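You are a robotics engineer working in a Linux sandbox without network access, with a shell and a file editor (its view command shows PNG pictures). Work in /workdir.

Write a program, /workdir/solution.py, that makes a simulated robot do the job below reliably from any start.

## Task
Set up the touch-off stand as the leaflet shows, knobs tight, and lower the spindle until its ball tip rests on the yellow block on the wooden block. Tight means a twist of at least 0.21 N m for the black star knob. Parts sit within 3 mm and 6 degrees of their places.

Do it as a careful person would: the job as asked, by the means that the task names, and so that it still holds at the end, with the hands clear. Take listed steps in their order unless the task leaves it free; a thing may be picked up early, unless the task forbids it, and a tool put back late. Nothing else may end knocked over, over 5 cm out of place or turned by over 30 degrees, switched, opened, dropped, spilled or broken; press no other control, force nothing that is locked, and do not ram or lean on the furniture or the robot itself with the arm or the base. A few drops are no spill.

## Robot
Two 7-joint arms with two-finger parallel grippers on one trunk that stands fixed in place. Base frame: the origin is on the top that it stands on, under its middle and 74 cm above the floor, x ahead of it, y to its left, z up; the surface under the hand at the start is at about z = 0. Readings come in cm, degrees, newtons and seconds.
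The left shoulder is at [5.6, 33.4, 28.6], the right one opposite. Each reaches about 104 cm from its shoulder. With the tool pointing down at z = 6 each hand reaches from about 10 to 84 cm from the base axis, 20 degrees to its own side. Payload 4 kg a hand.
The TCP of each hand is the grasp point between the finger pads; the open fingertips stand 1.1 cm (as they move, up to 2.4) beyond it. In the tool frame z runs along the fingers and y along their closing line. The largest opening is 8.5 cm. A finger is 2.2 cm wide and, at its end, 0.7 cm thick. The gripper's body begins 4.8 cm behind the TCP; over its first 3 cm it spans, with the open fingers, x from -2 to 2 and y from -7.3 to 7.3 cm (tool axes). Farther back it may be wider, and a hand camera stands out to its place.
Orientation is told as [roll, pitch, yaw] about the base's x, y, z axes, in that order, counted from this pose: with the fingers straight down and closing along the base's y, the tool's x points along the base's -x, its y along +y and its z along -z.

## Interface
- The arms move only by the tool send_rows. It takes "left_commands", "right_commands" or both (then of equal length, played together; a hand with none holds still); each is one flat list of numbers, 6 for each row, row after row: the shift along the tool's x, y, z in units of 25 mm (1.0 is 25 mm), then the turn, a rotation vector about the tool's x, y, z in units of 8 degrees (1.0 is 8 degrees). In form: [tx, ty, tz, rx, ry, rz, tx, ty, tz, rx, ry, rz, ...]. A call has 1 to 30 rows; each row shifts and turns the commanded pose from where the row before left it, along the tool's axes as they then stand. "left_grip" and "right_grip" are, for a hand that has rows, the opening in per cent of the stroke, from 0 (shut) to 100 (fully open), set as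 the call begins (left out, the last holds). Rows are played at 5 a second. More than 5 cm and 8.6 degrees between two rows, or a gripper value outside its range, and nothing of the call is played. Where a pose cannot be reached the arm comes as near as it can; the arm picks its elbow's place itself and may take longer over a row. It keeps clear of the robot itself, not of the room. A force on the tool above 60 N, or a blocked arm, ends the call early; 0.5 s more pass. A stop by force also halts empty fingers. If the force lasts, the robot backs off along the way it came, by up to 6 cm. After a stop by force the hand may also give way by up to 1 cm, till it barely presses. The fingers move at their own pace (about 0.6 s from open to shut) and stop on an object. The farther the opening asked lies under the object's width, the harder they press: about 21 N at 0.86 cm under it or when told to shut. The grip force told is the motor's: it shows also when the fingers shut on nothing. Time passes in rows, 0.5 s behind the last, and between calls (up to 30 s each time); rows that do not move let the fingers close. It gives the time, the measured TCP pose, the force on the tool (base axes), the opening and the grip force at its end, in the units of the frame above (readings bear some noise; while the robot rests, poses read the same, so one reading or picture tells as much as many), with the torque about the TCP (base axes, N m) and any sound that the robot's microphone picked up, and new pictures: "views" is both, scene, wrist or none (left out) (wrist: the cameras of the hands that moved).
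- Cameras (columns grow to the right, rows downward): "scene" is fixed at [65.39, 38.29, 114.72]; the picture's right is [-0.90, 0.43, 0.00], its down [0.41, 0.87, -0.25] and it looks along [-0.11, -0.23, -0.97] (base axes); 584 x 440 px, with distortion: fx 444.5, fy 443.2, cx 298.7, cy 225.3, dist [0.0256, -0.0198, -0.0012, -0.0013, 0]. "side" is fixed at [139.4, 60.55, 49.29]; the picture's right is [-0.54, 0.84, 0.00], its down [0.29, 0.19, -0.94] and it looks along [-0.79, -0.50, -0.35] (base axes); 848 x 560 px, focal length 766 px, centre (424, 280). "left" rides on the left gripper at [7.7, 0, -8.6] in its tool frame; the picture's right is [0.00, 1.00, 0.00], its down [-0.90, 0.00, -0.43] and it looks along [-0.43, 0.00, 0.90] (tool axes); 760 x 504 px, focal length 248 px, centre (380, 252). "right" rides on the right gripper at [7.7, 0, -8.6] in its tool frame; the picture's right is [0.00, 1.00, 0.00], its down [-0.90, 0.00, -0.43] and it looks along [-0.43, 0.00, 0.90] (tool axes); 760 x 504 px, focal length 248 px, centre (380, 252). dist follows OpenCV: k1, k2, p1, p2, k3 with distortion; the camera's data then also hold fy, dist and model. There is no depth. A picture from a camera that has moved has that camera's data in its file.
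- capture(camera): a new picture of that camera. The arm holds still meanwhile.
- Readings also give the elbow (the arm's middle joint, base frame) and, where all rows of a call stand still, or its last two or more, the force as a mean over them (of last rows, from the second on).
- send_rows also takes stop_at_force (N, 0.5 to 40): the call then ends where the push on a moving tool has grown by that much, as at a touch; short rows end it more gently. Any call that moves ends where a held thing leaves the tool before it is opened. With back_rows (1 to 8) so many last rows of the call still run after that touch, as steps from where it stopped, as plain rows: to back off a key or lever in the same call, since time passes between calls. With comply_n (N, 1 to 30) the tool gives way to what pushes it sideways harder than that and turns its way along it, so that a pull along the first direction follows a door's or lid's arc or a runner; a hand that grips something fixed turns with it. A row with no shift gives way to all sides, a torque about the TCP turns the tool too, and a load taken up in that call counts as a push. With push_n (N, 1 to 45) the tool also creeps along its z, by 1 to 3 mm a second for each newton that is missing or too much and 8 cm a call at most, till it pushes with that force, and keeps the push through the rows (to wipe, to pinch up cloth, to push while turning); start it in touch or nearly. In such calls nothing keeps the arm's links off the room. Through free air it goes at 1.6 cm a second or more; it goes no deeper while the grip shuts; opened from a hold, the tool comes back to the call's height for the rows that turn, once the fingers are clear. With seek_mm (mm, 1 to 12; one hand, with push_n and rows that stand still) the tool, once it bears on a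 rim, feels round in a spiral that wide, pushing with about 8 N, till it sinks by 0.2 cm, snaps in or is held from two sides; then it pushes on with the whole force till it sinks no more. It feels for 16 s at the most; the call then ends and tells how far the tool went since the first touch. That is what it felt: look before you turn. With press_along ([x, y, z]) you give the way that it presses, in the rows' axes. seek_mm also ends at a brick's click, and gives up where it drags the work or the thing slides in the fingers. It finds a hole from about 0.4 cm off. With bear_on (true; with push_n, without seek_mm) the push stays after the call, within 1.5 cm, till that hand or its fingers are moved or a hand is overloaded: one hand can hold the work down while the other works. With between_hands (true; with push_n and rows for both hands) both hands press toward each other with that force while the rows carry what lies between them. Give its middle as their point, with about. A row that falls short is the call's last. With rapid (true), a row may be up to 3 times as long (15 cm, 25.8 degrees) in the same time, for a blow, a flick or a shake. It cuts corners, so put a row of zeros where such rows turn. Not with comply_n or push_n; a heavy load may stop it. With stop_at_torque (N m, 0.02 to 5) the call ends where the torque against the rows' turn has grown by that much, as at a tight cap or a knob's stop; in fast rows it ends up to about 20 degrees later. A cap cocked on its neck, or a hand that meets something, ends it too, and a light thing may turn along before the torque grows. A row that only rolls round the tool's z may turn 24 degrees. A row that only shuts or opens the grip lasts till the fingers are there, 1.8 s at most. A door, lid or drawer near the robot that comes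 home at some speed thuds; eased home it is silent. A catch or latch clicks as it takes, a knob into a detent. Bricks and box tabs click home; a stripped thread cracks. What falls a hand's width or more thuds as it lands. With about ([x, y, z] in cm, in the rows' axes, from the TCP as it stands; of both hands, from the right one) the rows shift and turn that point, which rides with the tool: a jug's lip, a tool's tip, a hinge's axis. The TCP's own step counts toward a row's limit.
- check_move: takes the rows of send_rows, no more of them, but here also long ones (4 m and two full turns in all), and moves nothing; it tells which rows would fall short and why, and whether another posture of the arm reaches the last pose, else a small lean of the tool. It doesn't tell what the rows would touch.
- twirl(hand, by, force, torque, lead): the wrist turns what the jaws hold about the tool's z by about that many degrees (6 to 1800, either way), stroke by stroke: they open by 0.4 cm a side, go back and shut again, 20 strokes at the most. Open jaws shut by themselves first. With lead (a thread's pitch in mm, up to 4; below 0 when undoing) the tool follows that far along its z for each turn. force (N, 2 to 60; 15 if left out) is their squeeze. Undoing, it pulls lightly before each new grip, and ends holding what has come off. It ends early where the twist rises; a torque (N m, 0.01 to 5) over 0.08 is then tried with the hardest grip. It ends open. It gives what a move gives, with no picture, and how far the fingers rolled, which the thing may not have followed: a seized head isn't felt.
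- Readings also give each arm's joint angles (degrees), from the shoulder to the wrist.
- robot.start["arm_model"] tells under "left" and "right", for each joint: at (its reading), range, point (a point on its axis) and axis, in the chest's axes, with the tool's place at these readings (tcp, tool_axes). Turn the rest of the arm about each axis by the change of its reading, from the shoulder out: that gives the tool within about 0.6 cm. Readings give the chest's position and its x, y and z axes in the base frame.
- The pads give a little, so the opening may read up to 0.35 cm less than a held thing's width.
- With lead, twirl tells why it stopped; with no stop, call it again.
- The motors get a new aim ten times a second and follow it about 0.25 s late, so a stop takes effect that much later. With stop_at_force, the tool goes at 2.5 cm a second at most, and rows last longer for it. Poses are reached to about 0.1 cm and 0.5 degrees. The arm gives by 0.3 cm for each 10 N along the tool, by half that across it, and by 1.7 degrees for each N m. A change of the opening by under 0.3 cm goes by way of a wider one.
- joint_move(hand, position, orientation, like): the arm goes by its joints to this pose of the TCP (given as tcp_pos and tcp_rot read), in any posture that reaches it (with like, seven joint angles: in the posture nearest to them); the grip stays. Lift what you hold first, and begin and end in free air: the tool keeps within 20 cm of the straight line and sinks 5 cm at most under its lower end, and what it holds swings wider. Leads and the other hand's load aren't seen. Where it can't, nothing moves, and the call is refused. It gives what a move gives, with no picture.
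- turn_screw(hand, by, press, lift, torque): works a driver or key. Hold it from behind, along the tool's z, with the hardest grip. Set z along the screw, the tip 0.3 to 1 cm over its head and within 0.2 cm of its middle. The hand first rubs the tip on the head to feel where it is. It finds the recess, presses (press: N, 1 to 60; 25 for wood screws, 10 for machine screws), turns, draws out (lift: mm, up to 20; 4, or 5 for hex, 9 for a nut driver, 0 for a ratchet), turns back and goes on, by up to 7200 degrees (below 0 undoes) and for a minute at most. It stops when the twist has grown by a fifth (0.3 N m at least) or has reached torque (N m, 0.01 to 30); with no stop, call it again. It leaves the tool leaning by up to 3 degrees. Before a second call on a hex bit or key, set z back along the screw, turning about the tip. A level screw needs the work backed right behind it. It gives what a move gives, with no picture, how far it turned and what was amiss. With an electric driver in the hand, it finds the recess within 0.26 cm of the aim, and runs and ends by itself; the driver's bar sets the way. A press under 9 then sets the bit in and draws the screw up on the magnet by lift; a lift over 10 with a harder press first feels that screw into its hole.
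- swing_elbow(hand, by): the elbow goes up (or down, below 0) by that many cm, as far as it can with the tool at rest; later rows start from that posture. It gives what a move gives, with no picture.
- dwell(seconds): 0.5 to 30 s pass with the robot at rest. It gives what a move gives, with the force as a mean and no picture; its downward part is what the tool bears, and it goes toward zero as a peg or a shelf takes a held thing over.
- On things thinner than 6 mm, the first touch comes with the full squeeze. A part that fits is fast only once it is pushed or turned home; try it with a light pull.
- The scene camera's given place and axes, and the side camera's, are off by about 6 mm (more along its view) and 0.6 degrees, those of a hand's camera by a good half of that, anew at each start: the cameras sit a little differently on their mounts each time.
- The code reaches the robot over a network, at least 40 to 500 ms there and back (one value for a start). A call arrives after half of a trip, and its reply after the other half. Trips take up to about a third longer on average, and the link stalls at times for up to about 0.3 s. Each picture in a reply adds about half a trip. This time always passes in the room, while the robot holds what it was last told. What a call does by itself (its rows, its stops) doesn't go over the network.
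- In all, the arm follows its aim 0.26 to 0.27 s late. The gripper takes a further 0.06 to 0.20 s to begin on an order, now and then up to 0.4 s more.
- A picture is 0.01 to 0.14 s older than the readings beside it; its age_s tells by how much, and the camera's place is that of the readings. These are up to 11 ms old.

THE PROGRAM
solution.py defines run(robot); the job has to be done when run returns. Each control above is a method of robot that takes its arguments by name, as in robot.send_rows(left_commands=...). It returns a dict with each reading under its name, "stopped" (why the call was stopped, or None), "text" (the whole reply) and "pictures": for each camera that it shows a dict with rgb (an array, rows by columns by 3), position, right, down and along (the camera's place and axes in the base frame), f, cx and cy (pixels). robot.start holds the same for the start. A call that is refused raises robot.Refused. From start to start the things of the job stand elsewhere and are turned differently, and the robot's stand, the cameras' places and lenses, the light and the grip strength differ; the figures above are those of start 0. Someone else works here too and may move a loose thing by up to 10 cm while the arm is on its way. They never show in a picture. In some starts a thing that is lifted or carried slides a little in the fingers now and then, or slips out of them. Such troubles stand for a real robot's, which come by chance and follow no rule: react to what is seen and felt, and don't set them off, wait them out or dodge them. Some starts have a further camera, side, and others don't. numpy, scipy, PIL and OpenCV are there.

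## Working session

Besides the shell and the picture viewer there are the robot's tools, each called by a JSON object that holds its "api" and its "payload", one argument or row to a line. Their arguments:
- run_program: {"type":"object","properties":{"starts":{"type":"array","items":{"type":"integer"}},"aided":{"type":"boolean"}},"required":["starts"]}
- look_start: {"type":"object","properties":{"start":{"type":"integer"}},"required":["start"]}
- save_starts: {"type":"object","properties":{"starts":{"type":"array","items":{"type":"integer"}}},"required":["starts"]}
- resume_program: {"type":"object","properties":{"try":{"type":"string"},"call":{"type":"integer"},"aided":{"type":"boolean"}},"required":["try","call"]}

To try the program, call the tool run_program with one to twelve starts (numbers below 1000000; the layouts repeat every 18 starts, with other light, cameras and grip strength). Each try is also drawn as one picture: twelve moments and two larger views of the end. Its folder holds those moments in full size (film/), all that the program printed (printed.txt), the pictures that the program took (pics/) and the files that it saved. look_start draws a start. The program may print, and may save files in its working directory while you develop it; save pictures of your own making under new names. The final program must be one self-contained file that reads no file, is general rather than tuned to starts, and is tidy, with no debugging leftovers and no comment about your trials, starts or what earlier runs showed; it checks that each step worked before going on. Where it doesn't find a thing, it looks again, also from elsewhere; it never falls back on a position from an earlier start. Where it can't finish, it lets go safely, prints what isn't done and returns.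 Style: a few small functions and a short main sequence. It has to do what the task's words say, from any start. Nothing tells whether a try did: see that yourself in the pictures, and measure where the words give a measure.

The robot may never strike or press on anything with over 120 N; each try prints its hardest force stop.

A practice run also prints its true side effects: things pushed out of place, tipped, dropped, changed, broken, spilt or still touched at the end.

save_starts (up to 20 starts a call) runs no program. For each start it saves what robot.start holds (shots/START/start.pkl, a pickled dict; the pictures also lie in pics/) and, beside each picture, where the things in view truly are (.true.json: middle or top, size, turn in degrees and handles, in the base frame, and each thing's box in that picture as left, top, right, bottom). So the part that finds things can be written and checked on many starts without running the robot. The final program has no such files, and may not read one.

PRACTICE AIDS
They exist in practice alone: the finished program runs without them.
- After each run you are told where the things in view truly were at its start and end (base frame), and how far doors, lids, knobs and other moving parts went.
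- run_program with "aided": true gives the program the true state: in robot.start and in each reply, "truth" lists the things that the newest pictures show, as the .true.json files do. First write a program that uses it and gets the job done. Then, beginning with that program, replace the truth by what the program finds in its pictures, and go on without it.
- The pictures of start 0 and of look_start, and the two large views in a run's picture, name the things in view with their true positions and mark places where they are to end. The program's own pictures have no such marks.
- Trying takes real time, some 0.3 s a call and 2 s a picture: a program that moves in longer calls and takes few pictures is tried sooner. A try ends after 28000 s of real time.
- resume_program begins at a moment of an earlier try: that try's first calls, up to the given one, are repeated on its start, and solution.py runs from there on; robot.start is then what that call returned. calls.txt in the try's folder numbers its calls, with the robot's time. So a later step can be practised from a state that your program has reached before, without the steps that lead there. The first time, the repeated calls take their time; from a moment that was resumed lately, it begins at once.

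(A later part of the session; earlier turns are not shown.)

{"api": "run_program", "payload": {
  "starts": [36,40,41,45,47,43,42,50],
  "aided": true
}}

```text
start 36: the program ran to its end; ended at 2011 s after 740 calls; force stops 0; side effects: to bush on the floor; picture: runs/011_start36/film.png
truly, at the start (base frame, cm): small wooden block middle [66.4, 23.0, 2.1], turned -9.0 degrees; yellow setting block middle [89.2, 14.8, 1.2], turned 20.0 degrees; blue bridge middle [87.8, -1.0, 0.8], turned 34.0 degrees; brass guide bushing middle [30.4, -1.8, 1.6], turned 175.0 degrees; bench spindle middle [56.2, -3.8, 1.8], turned -120.0 degrees; black star knob middle [22.3, 2.2, 1.2], turned 134.0 degrees; black star knob middle [21.0, 17.7, 1.2], turned 110.0 degrees; touch-off leaflet middle [49.7, -20.5, 13.3], turned 171.0 degrees
truly, at the end (base frame, cm): small wooden block middle [50.0, 9.5, 3.5], turned 180.0 degrees; yellow setting block middle [50.0, 9.6, 6.2], turned 0.0 degrees; blue bridge middle [50.0, 9.5, 12.6], turned 0.0 degrees; brass guide bushing middle [-15.8, 62.7, -71.6], turned 104.0 degrees; bench spindle middle [56.2, -3.8, 1.8], turned -120.0 degrees; black star knob middle [41.2, 9.5, 15.3], turned 151.0 degrees; black star knob middle [58.8, 9.5, 15.3], turned 165.0 degrees
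/3152] study second knob [69.78 31.02  1.15] err [-0.02  0.02 -0.05] true tilt 0
  [529 t1542/3164] picked second knob left tilt 0 width 3.05 off [-0.18  0.    0.02  0.    0.2   0.  ]
  [531 t1545/3169] gauge 0.61 0.64 0.65 0.67 0.66 slid [-0.  0.  0.] ry 0.0 err [-0.06 -0.03 -0.01] true tilt 0
      stop 535 send_rows stopped in row 8 (left hand): the force on the tool changed by as much [41.22, 9.61, 17.63] [-0.6, -0.4, 1.4] [0.04, 0.04, 0.02] []
  [535 t1553/3181] lowered True off [-0.07 -0.01  0.14  0.3   0.4  -0.1 ] tool tilt 0
      twirl 536 240.0 3 None [41.23, 9.53, 17.6] [5.3, 30.1, -41.4, 101.2, 23.2, 57.7, 94.2] []
  [538 t1579/3206] == installed second knob True cpu 741
  [542 t1597/3233] recognise bushing merit 0.84 shown 1.00 moved [0.08 0.   0.  ] tilt 0
  [542 t1597/3233] study bushing [30.41 -1.75  1.55] err [ 0.01  0.05 -0.05] true tilt 0
  [549 t1612/3247] picked bushing left tilt 53 width 5.02 off [-0.01  0.   -0.05  0.   -0.3   0.  ]
  [552 t1626/3276] CHAOS dropped bushing [71.39 21.99  9.33] tilt 135
  [556 t1626/3285] found bushing [69.83 23.07  1.55] tilt 180 err [ 0.03 -0.03 -0.05] true tilt 180
  [559 t1642/3304] recognise bushing merit 0.82 shown 1.00 moved [-0.04  0.03  0.  ] tilt 180
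  [559 t1642/3304] study bushing [69.79 23.1   1.55] err [-0.01  0.   -0.05] true tilt 180
  [566 t1657/3321] picked bushing left tilt 60 width 4.13 off [-0.14  0.   -0.05  0.   -0.    0.  ]
      stop 568 joint_move stopped (left hand): the held thing left the tool; the commanded pose  [66.98, 34.47, 11.6] [0.2, -0.2, -1.1] [-0.07, -0.01, 0.05] ['heard: thud']
the bushing left the fingers
  [572 t1665/3343] found bushing [86.78 39.46  2.37] tilt 80 err [-1.72 -1.94 -0.03] true tilt 79
      stop 573 joint_move None [87.23, 38.59, 11.47] [0.4, -0.4, 0.4] [0.0, 0.02, 0.0] ['heard: thud, thud, thud, thud']
  [575 t1679/3363] recognise bushing merit -0.09 shown 1.00 moved [-0.07  0.14  0.  ] tilt 80
the bushing is not where it seemed to be
      posture differs 631 [ 49.   2.  -0. 117.  -0.  60. -49.] [39.9, 2.9, -9.5, 117.0, 0.7, 60.3, -49.6]
the bushing is hard to find
  [655 t1827/3592] recognise bushing merit -0.09 shown 1.00 moved [-0.1   0.03  0.  ] tilt 0
the bushing is not where it seemed to be
      posture differs 678 [ 45.   2.   3.  76.  -1.  89. -54.] [32.2, 2.5, -10.3, 75.5, 0.0, 89.0, -53.9]
the bushing is hard to find
  [739 t2002/3829] == installed bushing False cpu 825
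Not in place: bushing, spindle
  [740 t2011/3834] end 07:55:08

start 40: the program ran to its end; ended at 1668 s after 628 calls; force stops 0; side effects: to spindle on the floor; picture: runs/011_start40/film.png
truly, at the start (base frame, cm): small wooden block middle [31.0, -11.7, 2.1], turned 106.0 degrees; yellow setting block middle [24.7, 5.5, 1.2], turned 166.0 degrees; blue bridge middle [38.0, -28.0, 0.8], turned 11.0 degrees; brass guide bushing middle [93.8, 4.6, 1.6], turned 70.0 degrees; bench spindle middle [73.3, -31.7, 1.8], turned 44.0 degrees; black star knob middle [96.3, -2.9, 1.2], turned -145.0 degrees; black star knob middle [65.7, -20.3, 1.2], turned -151.0 degrees; touch-off leaflet middle [55.4, 19.1, 13.3], turned 17.0 degrees
truly, at the end (base frame, cm): small wooden block middle [60.1, -9.5, 3.5], turned -180.0 degrees; yellow setting block middle [60.1, -9.4, 6.2], turned -179.0 degrees; blue bridge middle [60.0, -9.5, 12.6], turned 0.0 degrees; brass guide bushing middle [60.0, -9.5, 12.8], turned -74.0 degrees; bench spindle middle [140.9, -67.6, -72.2], turned 34.0 degrees; black star knob middle [68.8, -9.5, 15.3], turned -31.0 degrees; black star knob middle [51.2, -9.5, 15.3], turned 27.0 degrees
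[-0.47  0.29  0.  ] tilt 0
  [398 t1199/2174] study bushing [95.17  0.85  1.55] err [-0.03  0.05 -0.05] true tilt 0
  [405 t1214/2194] picked bushing left tilt 52 width 5.08 off [ 0.03  0.   -0.06  0.   -0.3  -0.  ]
  [408 t1224/2216] gauge 0.83 0.83 0.83 0.83 0.82 slid [ 0. -0.  0.] ry 0.0 err [ 0.    0.06 -0.02] true tilt 0
      stop 412 send_rows stopped in row 7 (left hand): the force on the tool changed by as much [26.93, -11.46, 3.46] [-0.3, 0.6, 0.5] [-0.04, 0.06, -0.02] []
  [412 t1233/2234] lowered True off [-0.04 -0.   -0.    0.   -0.3   0.1 ] tool tilt 52
  [414 t1238/2242] laid down
  [418 t1248/2269] recognise bushing merit 0.82 shown 1.00 moved [-0.01 -0.02  0.  ] tilt 0
  [418 t1248/2269] study bushing [ 26.03 -12.     1.55] err [ 0.03  0.   -0.05] true tilt 0
  [425 t1264/2298] picked bushing left tilt 7 width 4.93 off [-0.    0.   -0.08  0.    0.2   0.  ]
  [428 t1268/2313] gauge 0.74 0.77 0.78 0.78 0.79 slid [0. 0. 0.] ry 0.0 err [ 0.05  0.05 -0.02] true tilt 0
      stop 432 send_rows stopped in row 15 (left hand): the force on the tool changed by as muc [59.93, -9.45, 15.63] [-0.2, 0.9, 0.6] [0.02, 0.02, 0.02] []
  [432 t1278/2334] lowered True off [ 0.03  0.02  0.11 -0.    0.1   0.07] tool tilt 7
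  [435 t1283/2346] seated? bushing True 0.71 [-0.04  0.04  0.07 -0.14 -0.25 -0.  ] err [ 0.02  0.03 -0.05] true tilt 0
  [435 t1283/2346] == installed bushing True cpu 399
  [439 t1299/2379] recognise spindle merit 0.77 shown 1.00 moved [ 0.01 -0.15  0.  ] tilt 90
  [439 t1299/2379] study spindle [ 73.29 -31.69   1.82] err [-0.01  0.01  0.02] true tilt 90
  [446 t1314/2391] picked spindle right tilt 15 width 3.6 off [ 0.05 -0.   -0.01 -0.    0.1  -0.  ]
      stop 449 send_rows None [56.52, -25.02, 13.61] [-0.4, 0.1, 0.6] [-0.02, 0.01, 0.0] ['heard: thud']
  [449 t1319/2402] CHAOS dropped spindle [ 57.35 -22.54  14.01] tilt 120
  [453 t1319/2412] found spindle [ 59.04 -30.69   1.82] tilt 90 err [-0.16 20.61 53.72] true tilt 119
      stop 454 joint_move None [34.28, -26.98, 64.67] [0.5, 0.7, -0.6] [0.0, 0.0, 0.0] ['heard: thud, thud, thud']
  [458 t1336/2443] recognise spindle merit -0.09 shown 1.00 moved [-0.01  0.02  0.  ] tilt 90
the spindle is not where it seemed to be
the spindle is hard to find
      posture differs 597 [ 66.  -1.   0. 125. -15.  63. -58.] [35.4, -0.2, -30.1, 124.2, -15.5, 63.1, -57.6]
the spindle is hard to find
  [627 t1662/2989] == installed spindle False cpu 445
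Not in place: spindle
  [628 t1668/2996] end 07:41:14

start 41: the program ran to its end; ended at 1142 s after 414 calls; force stops 0; side effects: none; picture: runs/011_start41/film.png
truly, at the start (base frame, cm): small wooden block middle [34.3, -23.3, 2.1], turned -157.0 degrees; yellow setting block middle [24.6, -33.3, 1.2], turned -11.0 degrees; blue bridge middle [18.9, -7.2, 0.8], turned 2.0 degrees; brass guide bushing middle [64.2, 1.7, 1.6], turned -126.0 degrees; bench spindle middle [52.4, -22.1, 1.8], turned 60.0 degrees; black star knob middle [74.2, 0.2, 1.2], turned -159.0 degrees; black star knob middle [94.2, -7.2, 1.2], turned -51.0 degrees; touch-off leaflet middle [44.4, 21.2, 13.3], turned 4.0 degrees
truly, at the end (base frame, cm): small wooden block middle [50.1, -9.5, 3.5], turned 0.0 degrees; yellow setting block middle [50.1, -9.5, 6.2], turned 0.0 degrees; blue bridge middle [50.0, -9.5, 12.6], turned 180.0 degrees; brass guide bushing middle [49.9, -9.5, 12.8], turned 131.0 degrees; bench spindle middle [50.0, -9.5, 13.8], turned -104.0 degrees; black star knob middle [58.8, -9.5, 15.3], turned -135.0 degrees; black star knob middle [41.2, -9.5, 15.3], turned -35.0 degrees
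ng [64.16  1.71  1.55] err [-0.04  0.01 -0.05] true tilt 0
  [346 t959/1703] picked bushing left tilt 60 width 5.03 off [ 0.02  0.    0.12  0.    0.3  -0.  ]
  [349 t972/1723] CHAOS dropped bushing [ 64.15 -24.11   8.67] tilt 120
  [353 t972/1755] found bushing [ 66.16 -22.47   2.37] tilt 80 err [ 0.36  0.53 -0.03] true tilt 79
  [357 t994/1784] recognise bushing merit 0.79 shown 1.00 moved [-0.33 -0.49  0.  ] tilt 80
  [357 t994/1784] study bushing [ 65.83 -22.96   2.37] err [ 0.03  0.04 -0.03] true tilt 79
  [364 t1009/1802] picked bushing left tilt 43 width 5.01 off [ 0.04  0.    0.03 -0.    0.1   0.  ]
  [367 t1015/1817] gauge 0.63 0.68 0.68 0.67 0.54 slid [0. 0. 0.] ry 0.0 err [-0.01  0.01  0.02] true tilt 1
      stop 371 send_rows stopped in row 12 (left hand): the force on the tool changed by as muc [50.42, -9.15, 15.74] [0.6, -0.1, 1.6] [0.02, 0.04, 0.01] []
  [371 t1025/1831] lowered True off [-0.04  0.08  0.52 -0.   -0.4  -0.01] tool tilt 37
  [374 t1029/1843] seated? bushing True 0.70 [-0.11  0.07  0.04 -0.07  0.69 -0.  ] err [ 0.03 -0.07 -0.05] true tilt 0
  [374 t1029/1843] == installed bushing True cpu 303
  [378 t1047/1898] recognise spindle merit 0.75 shown 1.00 moved [-0.2  -0.03  0.  ] tilt 90
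  [378 t1047/1898] study spindle [ 52.38 -22.05   1.82] err [-0.02  0.05  0.02] true tilt 90
  [385 t1062/1915] picked spindle left tilt 30 width 3.58 off [ 0.03  0.   -0.04  0.   -0.2   0.  ]
  [388 t1074/1936] CHAOS dropped spindle [65.88  0.56 14.83] tilt 180
  [392 t1074/1951] found spindle [59.56  7.81  1.82] tilt 90 err [ 0.66 -0.49  0.02] true tilt 90
  [396 t1098/2007] recognise spindle merit 0.76 shown 0.84 moved [-0.69  0.49  0.  ] tilt 90
  [396 t1098/2007] study spindle [58.86  8.3   1.82] err [-0.04 -0.    0.02] true tilt 90
  [403 t1113/2032] picked spindle right tilt 30 width 3.52 off [-0.02 -0.   -0.09  0.   -0.1  -0.  ]
  [406 t1120/2050] gauge 0.53 0.62 0.41 0.62 0.41 slid [ 0.01  0.   -0.01] ry 0.7 err [ 0.01  0.05 -0.07] true tilt 1
      stop 410 send_rows stopped in row 30 (right hand): the force on the tool changed by as mu [49.39, -8.55, 17.14] [1.0, -0.3, -2.9] [0.0, -0.07, 0.01] []
  [410 t1132/2075] lowered True off [-0.14 -0.1  -0.05 -0.1   0.22  0.11] tool tilt 59
  [413 t1138/2087] seated? spindle True 0.60 [-0.19  0.07  0.08  0.07  0.87 -0.  ] err [ 0.03  0.03 -0.01] true tilt 1
  [413 t1138/2087] == installed spindle True cpu 327
The stand is set up and the spindle rests on the block.
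  [414 t1142/2091] end 07:26:03

start 45: the program ran to its end; ended at 1108 s after 374 calls; force stops 0; side effects: none; picture: runs/011_start45/film.png
truly, at the start (base frame, cm): small wooden block middle [35.5, 52.1, 2.1], turned -149.0 degrees; yellow setting block middle [16.3, 43.1, 1.2], turned -134.0 degrees; blue bridge middle [27.4, 28.1, 0.8], turned -164.0 degrees; brass guide bushing middle [9.7, -4.2, 1.6], turned -166.0 degrees; bench spindle middle [38.2, 1.6, 1.8], turned -141.0 degrees; black star knob middle [28.6, -15.9, 1.2], turned -147.0 degrees; black star knob middle [34.2, -22.9, 1.2], turned -142.0 degrees; touch-off leaflet middle [55.7, 7.8, 13.3], turned -82.0 degrees
truly, at the end (base frame, cm): small wooden block middle [25.5, 4.9, 3.5], turned -90.0 degrees; yellow setting block middle [25.5, 5.0, 6.2], turned -90.0 degrees; blue bridge middle [25.5, 5.0, 12.6], turned 90.0 degrees; brass guide bushing middle [25.5, 5.0, 12.8], turned -54.0 degrees; bench spindle middle [25.4, 5.0, 13.8], turned 120.0 degrees; black star knob middle [25.5, -3.8, 15.3], turned 91.0 degrees; black star knob middle [25.5, 13.8, 15.3], turned 44.0 degrees
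309 t941/1751] laid down
  [313 t952/1774] recognise bushing merit 0.83 shown 1.00 moved [0.64 0.01 0.02] tilt 80
  [313 t952/1774] study bushing [ 55.66 -35.08   2.37] err [ 0.06 -0.08 -0.03] true tilt 79
the bushing needs another grip
  [316 t958/1788] recognise bushing merit 0.83 shown 1.00 moved [-0.02  0.01  0.  ] tilt 80
  [316 t958/1788] study bushing [ 55.63 -35.08   2.37] err [ 0.03 -0.08 -0.03] true tilt 79
  [323 t974/1806] picked bushing left tilt 44 width 5.05 off [ 0.07  0.   -0.    0.   -0.09  0.  ]
  [326 t980/1821] gauge 0.69 0.72 0.60 0.71 0.70 slid [-0.  0. -0.] ry 0.0 err [ 0.01 -0.05 -0.01] true tilt 1
      stop 330 send_rows stopped in row 13 (left hand): the force on the tool changed by as muc [25.56, 4.19, 15.71] [0.2, -0.2, 0.2] [-0.03, -0.04, -0.02] []
  [330 t990/1834] lowered True off [ 0.04 -0.01  0.21  0.16 -0.01  0.2 ] tool tilt 38
  [333 t995/1846] seated? bushing True 0.73 [ 0.    0.04  0.02  0.16  0.53 -0.  ] err [ 0.04 -0.03 -0.05] true tilt 0
  [333 t995/1846] == installed bushing True cpu 359
  [337 t1012/1899] recognise spindle merit 0.82 shown 0.95 moved [0.01 0.1  0.  ] tilt 90
  [337 t1012/1899] study spindle [39.15  2.36  1.82] err [0.05 0.06 0.02] true tilt 90
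  [344 t1027/1918] picked spindle left tilt 37 width 3.59 off [-0.02  0.   -0.08  0.    0.2   0.  ]
      stop 347 send_rows None [28.75, 23.75, 11.9] [-0.2, -0.3, -0.6] [-0.02, 0.0, -0.01] ['heard: thud']
  [347 t1038/1936] CHAOS dropped spindle [27.89 23.29 14.04] tilt 180
  [351 t1038/1950] found spindle [36.49 28.09  1.82] tilt 90 err [-0.71 -0.11  0.02] true tilt 90
  [356 t1059/2000] recognise spindle merit 0.71 shown 1.00 moved [0.72 0.19 0.  ] tilt 90
  [356 t1059/2000] study spindle [37.22 28.28  1.82] err [0.02 0.08 0.02] true tilt 90
  [363 t1074/2024] picked spindle right tilt 37 width 3.55 off [ 0.01 -0.   -0.05  0.    0.1  -0.  ]
  [366 t1081/2052] gauge 0.42 0.28 0.34 0.17 0.35 slid [ 0.04 -0.   -0.03] ry 0.7 err [ 0.05 -0.03  0.07] true tilt 0
      stop 370 send_rows stopped in row 30 (right hand): the force on the tool changed by as mu [26.24, 4.82, 17.34] [1.7, -0.4, -3.2] [-0.03, -0.04, -0.03] []
  [370 t1098/2084] lowered True off [ 0.13 -0.09  0.06 -0.31  0.09  0.08] tool tilt 52
  [373 t1104/2095] seated? spindle True 0.51 [ 0.14  0.13  0.01  0.9  -0.27 -0.  ] err [ 0.14 -0.03 -0.01] true tilt 1
  [373 t1104/2095] == installed spindle True cpu 389
The stand is set up and the spindle rests on the block.
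  [374 t1108/2100] end 07:26:11

start 47: the program ran to its end; ended at 2162 s after 723 calls; force stops 0; side effects: none; picture: runs/011_start47/film.png
truly, at the start (base frame, cm): small wooden block middle [22.5, 6.3, 2.1], turned 159.0 degrees; yellow setting block middle [6.7, 9.6, 1.2], turned 32.0 degrees; blue bridge middle [44.1, 14.3, 0.8], turned 0.0 degrees; brass guide bushing middle [17.5, -49.2, 1.6], turned -18.0 degrees; bench spindle middle [14.5, -14.7, 1.8], turned -135.0 degrees; black star knob middle [34.5, -40.4, 1.2], turned 173.0 degrees; black star knob middle [37.9, -19.0, 1.2], turned -31.0 degrees; touch-off leaflet middle [54.8, -18.3, 13.3], turned -94.0 degrees
truly, at the end (base frame, cm): small wooden block middle [25.5, -15.0, 3.5], turned 90.0 degrees; yellow setting block middle [25.5, -14.9, 6.2], turned 90.0 degrees; blue bridge middle [25.5, -15.0, 12.6], turned 90.0 degrees; brass guide bushing middle [25.6, -15.0, 12.8], turned 56.0 degrees; bench spindle middle [36.1, -36.0, 6.4], turned 88.0 degrees; black star knob middle [25.5, -23.8, 15.3], turned -121.0 degrees; black star knob middle [25.5, -6.2, 15.3], turned 60.0 degrees
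True off [-0.01  0.02 -0.   -0.    0.   -0.  ] tool tilt 0
      twirl 506 240.0 2 None [25.5, -23.8, 17.38] [21.6, -0.7, -3.0, 135.9, -0.3, 44.8, -114.7] []
  [508 t1656/3247] == installed second knob True cpu 702
  [511 t1665/3261] recognise bushing merit 0.89 shown 1.00 moved [ 0.13 -0.1   0.  ] tilt 0
  [511 t1665/3261] study bushing [ 17.56 -49.25   1.55] err [ 0.06 -0.05 -0.05] true tilt 0
  [518 t1682/3277] picked bushing right tilt 67 width 4.97 off [ 0.04 -0.   -0.05  0.   -0.1   0.  ]
      stop 521 send_rows None [29.88, -32.29, 12.05] [-0.8, -0.3, -0.2] [-0.03, -0.02, -0.01] ['heard: thud']
  [521 t1693/3302] CHAOS dropped bushing [ 29.05 -31.04  12.94] tilt 150
  [525 t1693/3314] found bushing [ 26.98 -16.42  15.77] tilt 80 err [-8.52 22.28 13.27] true tilt 50
  [529 t1711/3330] recognise bushing merit 0.45 shown 1.00 moved [-1.62  1.69  0.  ] tilt 80
the bushing is not where it seemed to be
  [533 t1725/3343] recognise bushing merit 0.81 shown 1.00 moved [ 0.01 -0.01  0.  ] tilt 80
  [533 t1725/3343] study bushing [ 36.57 -39.14   2.37] err [-0.03 -0.04 -0.03] true tilt 79
  [540 t1741/3360] picked bushing right tilt 43 width 5.03 off [ 0.03 -0.    0.01 -0.    0.   -0.  ]
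  [543 t1751/3377] gauge 0.66 0.73 0.73 0.72 0.72 slid [ 0.01  0.   -0.02] ry 0.9 err [-0.02  0.    0.06] true tilt 1
      stop 547 send_rows stopped in row 11 (right hand): the force on the tool changed by as mu [25.39, -14.48, 15.75] [0.9, 0.5, -0.3] [-0.03, 0.04, -0.02] []
  [547 t1761/3386] lowered True off [-0.03  0.03  0.49  0.16 -0.04  0.14] tool tilt 37
  [550 t1766/3392] seated? bushing True 0.63 [-0.04  0.1  -0.01  0.28 -0.05 -0.33] err [-0.09  0.01 -0.05] true tilt 0
  [550 t1766/3392] == installed bushing True cpu 719
  [554 t1788/3424] recognise spindle merit 0.75 shown 1.00 moved [0.12 0.14 0.  ] tilt 90
  [554 t1788/3424] study spindle [ 14.52 -14.72   1.82] err [ 0.02 -0.02  0.02] true tilt 90
  [561 t1805/3439] picked spindle left tilt 15 width 3.54 off [-0.07  0.   -0.04  0.   -0.    0.  ]
  [564 t1818/3460] CHAOS dropped spindle [ 36.38 -35.84  13.34] tilt 180
the spindle is hard to find
  [647 t2005/3724] recognise spindle merit 0.28 shown 1.00 moved [2.65 0.41 0.  ] tilt 90
the spindle is not where it seemed to be
      posture differs 686 [ 69.   3.  -0. 121. -10.  68. -34.] [60.2, 3.6, -9.0, 120.3, -9.5, 68.0, -34.9]
the spindle is hard to find
  [722 t2151/3934] == installed spindle False cpu 782
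Not in place: spindle
  [723 t2162/3946] end 07:56:31

start 43: the program ran to its end; ended at 1577 s after 550 calls; force stops 0; side effects: none; picture: runs/011_start43/film.png
truly, at the start (base frame, cm): small wooden block middle [67.4, 18.6, 2.1], turned -100.0 degrees; yellow setting block middle [70.0, 32.8, 1.2], turned 139.0 degrees; blue bridge middle [90.6, 4.0, 0.8], turned 130.0 degrees; brass guide bushing middle [19.2, -0.9, 1.6], turned 118.0 degrees; bench spindle middle [54.6, 20.1, 1.8], turned 146.0 degrees; black star knob middle [16.0, 13.4, 1.2], turned 85.0 degrees; black star knob middle [39.4, -0.5, 1.2], turned -14.0 degrees; touch-off leaflet middle [56.3, -14.2, 13.3], turned 179.0 degrees
truly, at the end (base frame, cm): small wooden block middle [50.0, 9.5, 3.5], turned 180.0 degrees; yellow setting block middle [49.9, 9.5, 6.2], turned -180.0 degrees; blue bridge middle [50.0, 9.5, 12.6], turned 0.0 degrees; brass guide bushing middle [50.0, 9.5, 12.8], turned 122.0 degrees; bench spindle middle [50.0, 9.5, 13.8], turned -105.0 degrees; black star knob middle [58.8, 9.5, 15.3], turned 104.0 degrees; black star knob middle [41.2, 9.5, 15.3], turned -150.0 degrees
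9.43, 15.62] [0.6, 1.4, 0.2] [0.01, 0.04, 0.04] []
  [494 t1456/3009] lowered True off [-0.11 -0.05  0.17  0.1   0.2  -0.02] tool tilt 7
  [497 t1462/3018] seated? bushing True 0.76 [ 0.02  0.05  0.12 -0.14  0.2  -0.  ] err [-0.    0.08 -0.05] true tilt 0
  [497 t1462/3018] == installed bushing True cpu 585
  [500 t1475/3043] recognise spindle merit 0.80 shown 1.00 moved [ 0.08 -0.05  0.  ] tilt 90
  [500 t1475/3043] study spindle [49.31 30.9   1.82] err [0.01 0.   0.02] true tilt 90
  [507 t1490/3063] picked spindle left tilt 15 width 3.59 off [-0.02  0.   -0.17 -0.    0.3  -0.  ]
      stop 510 send_rows None [49.44, 24.99, 12.05] [-1.3, -0.3, -0.1] [-0.02, -0.03, 0.0] ['heard: thud']
  [510 t1495/3075] CHAOS dropped spindle [48.09 22.76 12.87] tilt 135
  [514 t1495/3085] found spindle [38.2  21.71  1.82] tilt 90 err [ 7.9  -5.99  0.02] true tilt 90
  [517 t1505/3105] recognise spindle merit -0.08 shown 0.89 moved [-0.05 -0.01  0.  ] tilt 90
the spindle is not where it seemed to be
  [521 t1505/3118] found spindle [19.07 35.9   1.82] tilt 90 err [-1.03  1.3   0.02] true tilt 90
  [524 t1516/3137] recognise spindle merit 0.77 shown 1.00 moved [ 0.99 -1.39  0.  ] tilt 90
  [524 t1516/3137] study spindle [20.06 34.51  1.82] err [-0.04 -0.09  0.02] true tilt 90
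  [531 t1532/3163] picked spindle left tilt 45 width 3.64 off [ 0.02  0.   -0.06  0.   -0.    0.  ]
  [534 t1539/3184] gauge 0.38 0.67 0.45 0.66 0.50 slid [ 0.07  0.   -0.07] ry 0.9 err [ 0.06 -0.03  0.03] true tilt 0
      stop 538 send_rows stopped in row 21 (left hand): the force on the tool changed by as muc [49.68, 8.91, 19.78] [0.0, 0.1, -3.8] [-0.01, 0.0, 0.04] []
  [538 t1549/3194] lowered True off [ 0.1  -0.01  2.42  0.    0.05 -0.03] tool tilt 44
  [539 t1549/3196] gauge 0.69 0.71 0.67 0.72 0.56 slid [ 0. -0. -0.] ry 0.0 err [-0.04  0.07  0.  ] true tilt 1
the spindle did not come home
  [542 t1555/3210] gauge 0.69 0.69 0.68 0.69 0.43 slid [ 0. -0. -0.] ry -0.0 err [-0.05  0.03  0.02] true tilt 1
      stop 546 send_rows stopped in row 30 (left hand): the force on the tool changed by as muc [49.67, 8.7, 17.42] [-0.4, 0.5, -3.0] [0.03, 0.02, -0.01] []
  [546 t1567/3227] lowered True off [ 0.07 -0.09  0.06  0.14 -0.05 -0.29] tool tilt 44
  [549 t1573/3238] seated? spindle True 0.63 [-0.12  0.12  0.05  0.86  0.87  2.68] err [-0.   -0.02 -0.01] true tilt 1
  [549 t1573/3238] == installed spindle True cpu 613
The stand is set up and the spindle rests on the block.
  [550 t1577/3240] end 07:44:46

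start 42: the program ran to its end; ended at 1864 s after 662 calls; force stops 0; side effects: to spindle on the floor; picture: runs/011_start42/film.png
truly, at the start (base frame, cm): small wooden block middle [52.5, -22.2, 2.1], turned 168.0 degrees; yellow setting block middle [38.4, -21.4, 1.2], turned -90.0 degrees; blue bridge middle [22.9, -23.6, 0.8], turned -106.0 degrees; brass guide bushing middle [40.7, -5.8, 1.6], turned -32.0 degrees; bench spindle middle [76.7, -1.6, 1.8], turned -147.0 degrees; black star knob middle [72.9, -22.1, 1.2], turned 172.0 degrees; black star knob middle [63.5, -22.0, 1.2], turned -31.0 degrees; touch-off leaflet middle [53.0, 17.4, 13.3], turned -1.0 degrees
truly, at the end (base frame, cm): small wooden block middle [60.0, -9.5, 3.5], turned 0.0 degrees; yellow setting block middle [60.0, -9.5, 6.2], turned 0.0 degrees; blue bridge middle [60.0, -9.5, 12.6], turned 0.0 degrees; brass guide bushing middle [59.9, -9.5, 12.8], turned -56.0 degrees; bench spindle middle [71.4, -82.5, -72.2], turned -164.0 degrees; black star knob middle [68.8, -9.5, 15.3], turned -166.0 degrees; black star knob middle [51.2, -9.5, 15.3], turned 15.0 degrees
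-0.04  0.27 -0.05] true tilt 180
  [434 t1312/2378] recognise bushing merit 0.76 shown 1.00 moved [-0.04 -0.23  0.  ] tilt 180
  [434 t1312/2378] study bushing [ 27.02 -24.26   1.55] err [-0.08  0.04 -0.05] true tilt 180
  [441 t1330/2410] picked bushing left tilt 52 width 4.24 off [-0.06  0.    0.02  0.   -0.1   0.  ]
  [444 t1338/2425] gauge 0.53 0.60 0.67 0.68 0.68 slid [-0.02  0.   -0.02] ry 5.2 err [0.01 0.02 0.07] true tilt 80
      stop 448 send_rows stopped in row 7 (left hand): the force on the tool changed by as much [27.85, -12.12, 3.28] [-0.1, 0.3, -2.0] [0.02, -0.04, -0.02] []
  [448 t1348/2450] lowered True off [-0.05  0.16 -0.    0.23  0.38  0.02] tool tilt 52
  [450 t1353/2459] laid down
  [454 t1363/2479] recognise bushing merit 0.80 shown 1.00 moved [-0.16  0.34 -0.04] tilt 80
  [454 t1363/2479] study bushing [ 25.92 -12.79   2.37] err [ 0.02  0.11 -0.03] true tilt 79
  [461 t1380/2507] picked bushing left tilt 49 width 5.01 off [-0.04  0.   -0.01  0.    0.08  0.  ]
  [464 t1385/2525] gauge 0.39 0.66 0.41 0.71 0.71 slid [-0.01 -0.    0.01] ry 2.3 err [-0.04  0.01 -0.13] true tilt 1
      stop 468 send_rows stopped in row 14 (left hand): the force on the tool changed by as muc [58.55, -9.14, 15.72] [0.0, 0.2, 1.1] [-0.04, -0.03, -0.02] []
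  [468 t1396/2547] lowered True off [-0.08 -0.05  0.21 -0.33 -0.13  0.04] tool tilt 35
  [471 t1401/2559] seated? bushing True 0.56 [ 0.01  0.05 -0.1   0.96 -3.36 -0.01] err [ 0.1   0.01 -0.05] true tilt 0
  [471 t1401/2559] == installed bushing True cpu 365
  [475 t1416/2593] recognise spindle merit 0.76 shown 1.00 moved [0.06 0.18 0.  ] tilt 90
  [475 t1416/2593] study spindle [76.6  -1.54  1.82] err [-0.1   0.06  0.02] true tilt 90
  [482 t1432/2625] picked spindle left tilt 15 width 3.53 off [ 0.03 -0.    0.06 -0.   -0.2  -0.  ]
      stop 485 send_rows None [49.38, -22.53, 13.27] [0.2, -0.6, 0.9] [0.0, 0.03, 0.01] ['heard: thud']
  [485 t1444/2651] CHAOS dropped spindle [ 52.12 -20.96  13.91] tilt 120
  [489 t1444/2663] found spindle [ 62.4  -31.19   1.82] tilt 90 err [-2.2  19.21 42.52] true tilt 126
      stop 490 joint_move None [44.8, 26.7, 62.17] [0.4, -0.4, -0.6] [0.0, -0.02, 0.01] ['heard: thud, thud']
  [494 t1468/2707] recognise spindle merit -0.08 shown 1.00 moved [0.02 0.01 0.  ] tilt 90
the spindle is not where it seemed to be
the spindle is hard to find
the spindle is hard to find
  [660 t1857/3291] == installed spindle False cpu 413
Not in place: spindle
  [662 t1864/3301] end 07:45:47

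start 50: the program ran to its end; ended at 2339 s after 779 calls; force stops 0; side effects: none; picture: runs/011_start50/film.png
truly, at the start (base frame, cm): small wooden block middle [6.8, 13.0, 2.1], turned 163.0 degrees; yellow setting block middle [19.6, 16.5, 1.2], turned 14.0 degrees; blue bridge middle [36.2, 28.8, 0.8], turned -24.0 degrees; brass guide bushing middle [34.7, -40.8, 1.6], turned -125.0 degrees; bench spindle middle [37.3, -22.4, 1.8], turned 138.0 degrees; black star knob middle [13.8, -1.4, 1.2], turned 141.0 degrees; black star knob middle [25.3, -41.7, 1.2], turned 144.0 degrees; touch-off leaflet middle [52.5, -2.4, 13.3], turned -96.0 degrees
truly, at the end (base frame, cm): small wooden block middle [25.5, -5.1, 3.5], turned 90.0 degrees; yellow setting block middle [25.5, -5.0, 6.2], turned 91.0 degrees; blue bridge middle [25.5, -5.0, 12.6], turned 90.0 degrees; brass guide bushing middle [25.5, -5.1, 12.8], turned -1.0 degrees; bench spindle middle [34.0, -26.6, 6.4], turned -125.0 degrees; black star knob middle [25.5, -13.8, 15.3], turned 90.0 degrees; black star knob middle [25.5, 3.8, 15.3], turned -59.0 degrees
nob True cpu 1389
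  [565 t1900/4238] recognise bushing merit 0.89 shown 1.00 moved [-0.05  0.18  0.  ] tilt 0
  [565 t1900/4238] study bushing [ 34.69 -40.73   1.55] err [-0.01  0.07 -0.05] true tilt 0
  [572 t1914/4255] picked bushing right tilt 67 width 5.01 off [ 0.06 -0.    0.02  0.   -0.1  -0.  ]
      stop 575 send_rows None [26.33, 14.48, 11.95] [0.0, 13.0, -2.3] [0.13, -0.02, 0.25] ['heard: thud']
  [575 t1925/4270] CHAOS dropped bushing [25.27 14.65 12.75] tilt 150
  [579 t1925/4281] found bushing [29.6  13.02  1.55] tilt 0 err [ 0.2  -0.08 -0.05] true tilt 0
  [583 t1940/4298] recognise bushing merit 0.87 shown 1.00 moved [-0.15  0.03  0.  ] tilt 0
  [583 t1940/4298] study bushing [29.45 13.05  1.55] err [ 0.05 -0.05 -0.05] true tilt 0
      stop 590 send_rows stopped in row 3 (right hand): the held thing left the tool; the comma [29.44, 13.15, 6.57] [0.8, -0.6, 0.3] [0.0, -0.01, 0.02] []
the bushing left the fingers
  [594 t1953/4317] found bushing [29.6  12.94  1.55] tilt 0 err [ 0.1  -0.06 -0.05] true tilt 0
  [597 t1964/4332] recognise bushing merit 0.87 shown 1.00 moved [-0.02 -0.04 -0.  ] tilt 0
  [597 t1964/4332] study bushing [29.58 12.9   1.55] err [ 0.08 -0.1  -0.05] true tilt 0
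  [604 t1978/4347] picked bushing right tilt 0 width 4.96 off [0.  0.  0.  0.  0.2 0. ]
  [607 t1982/4354] gauge 0.62 0.73 0.72 0.75 0.74 slid [ 0.    0.   -0.03] ry 0.1 err [-0.02 -0.07  0.04] true tilt 0
      stop 611 send_rows stopped in row 13 (right hand): the force on the tool changed by as mu [25.53, -4.99, 15.51] [-0.3, -0.1, 0.1] [-0.05, -0.08, -0.04] []
  [611 t1991/4368] lowered True off [ 0.03 -0.    0.09 -0.    0.04  0.  ] tool tilt 0
  [614 t1996/4374] seated? bushing True 0.77 [ 0.03  0.05  0.1  -0.56  0.08  0.  ] err [ 0.02  0.08 -0.05] true tilt 0
  [614 t1996/4374] == installed bushing True cpu 1418
  [618 t2010/4397] recognise spindle merit 0.74 shown 0.95 moved [-0.26  0.52  0.  ] tilt 90
  [618 t2010/4397] study spindle [ 36.83 -21.93   1.82] err [ 0.13 -0.03  0.02] true tilt 90
  [625 t2025/4413] picked spindle right tilt 45 width 3.51 off [ 0.06  0.   -0.07  0.   -0.   -0.  ]
  [628 t2035/4428] CHAOS dropped spindle [ 31.98 -25.18  12.71] tilt 180
the spindle is hard to find
  [704 t2191/4635] recognise spindle merit 0.03 shown 1.00 moved [0.13 0.02 0.  ] tilt 90
the spindle is not where it seemed to be
the spindle is hard to find
  [778 t2328/4814] == installed spindle False cpu 1486
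Not in place: spindle
  [779 t2339/4823] end 08:11:13
```

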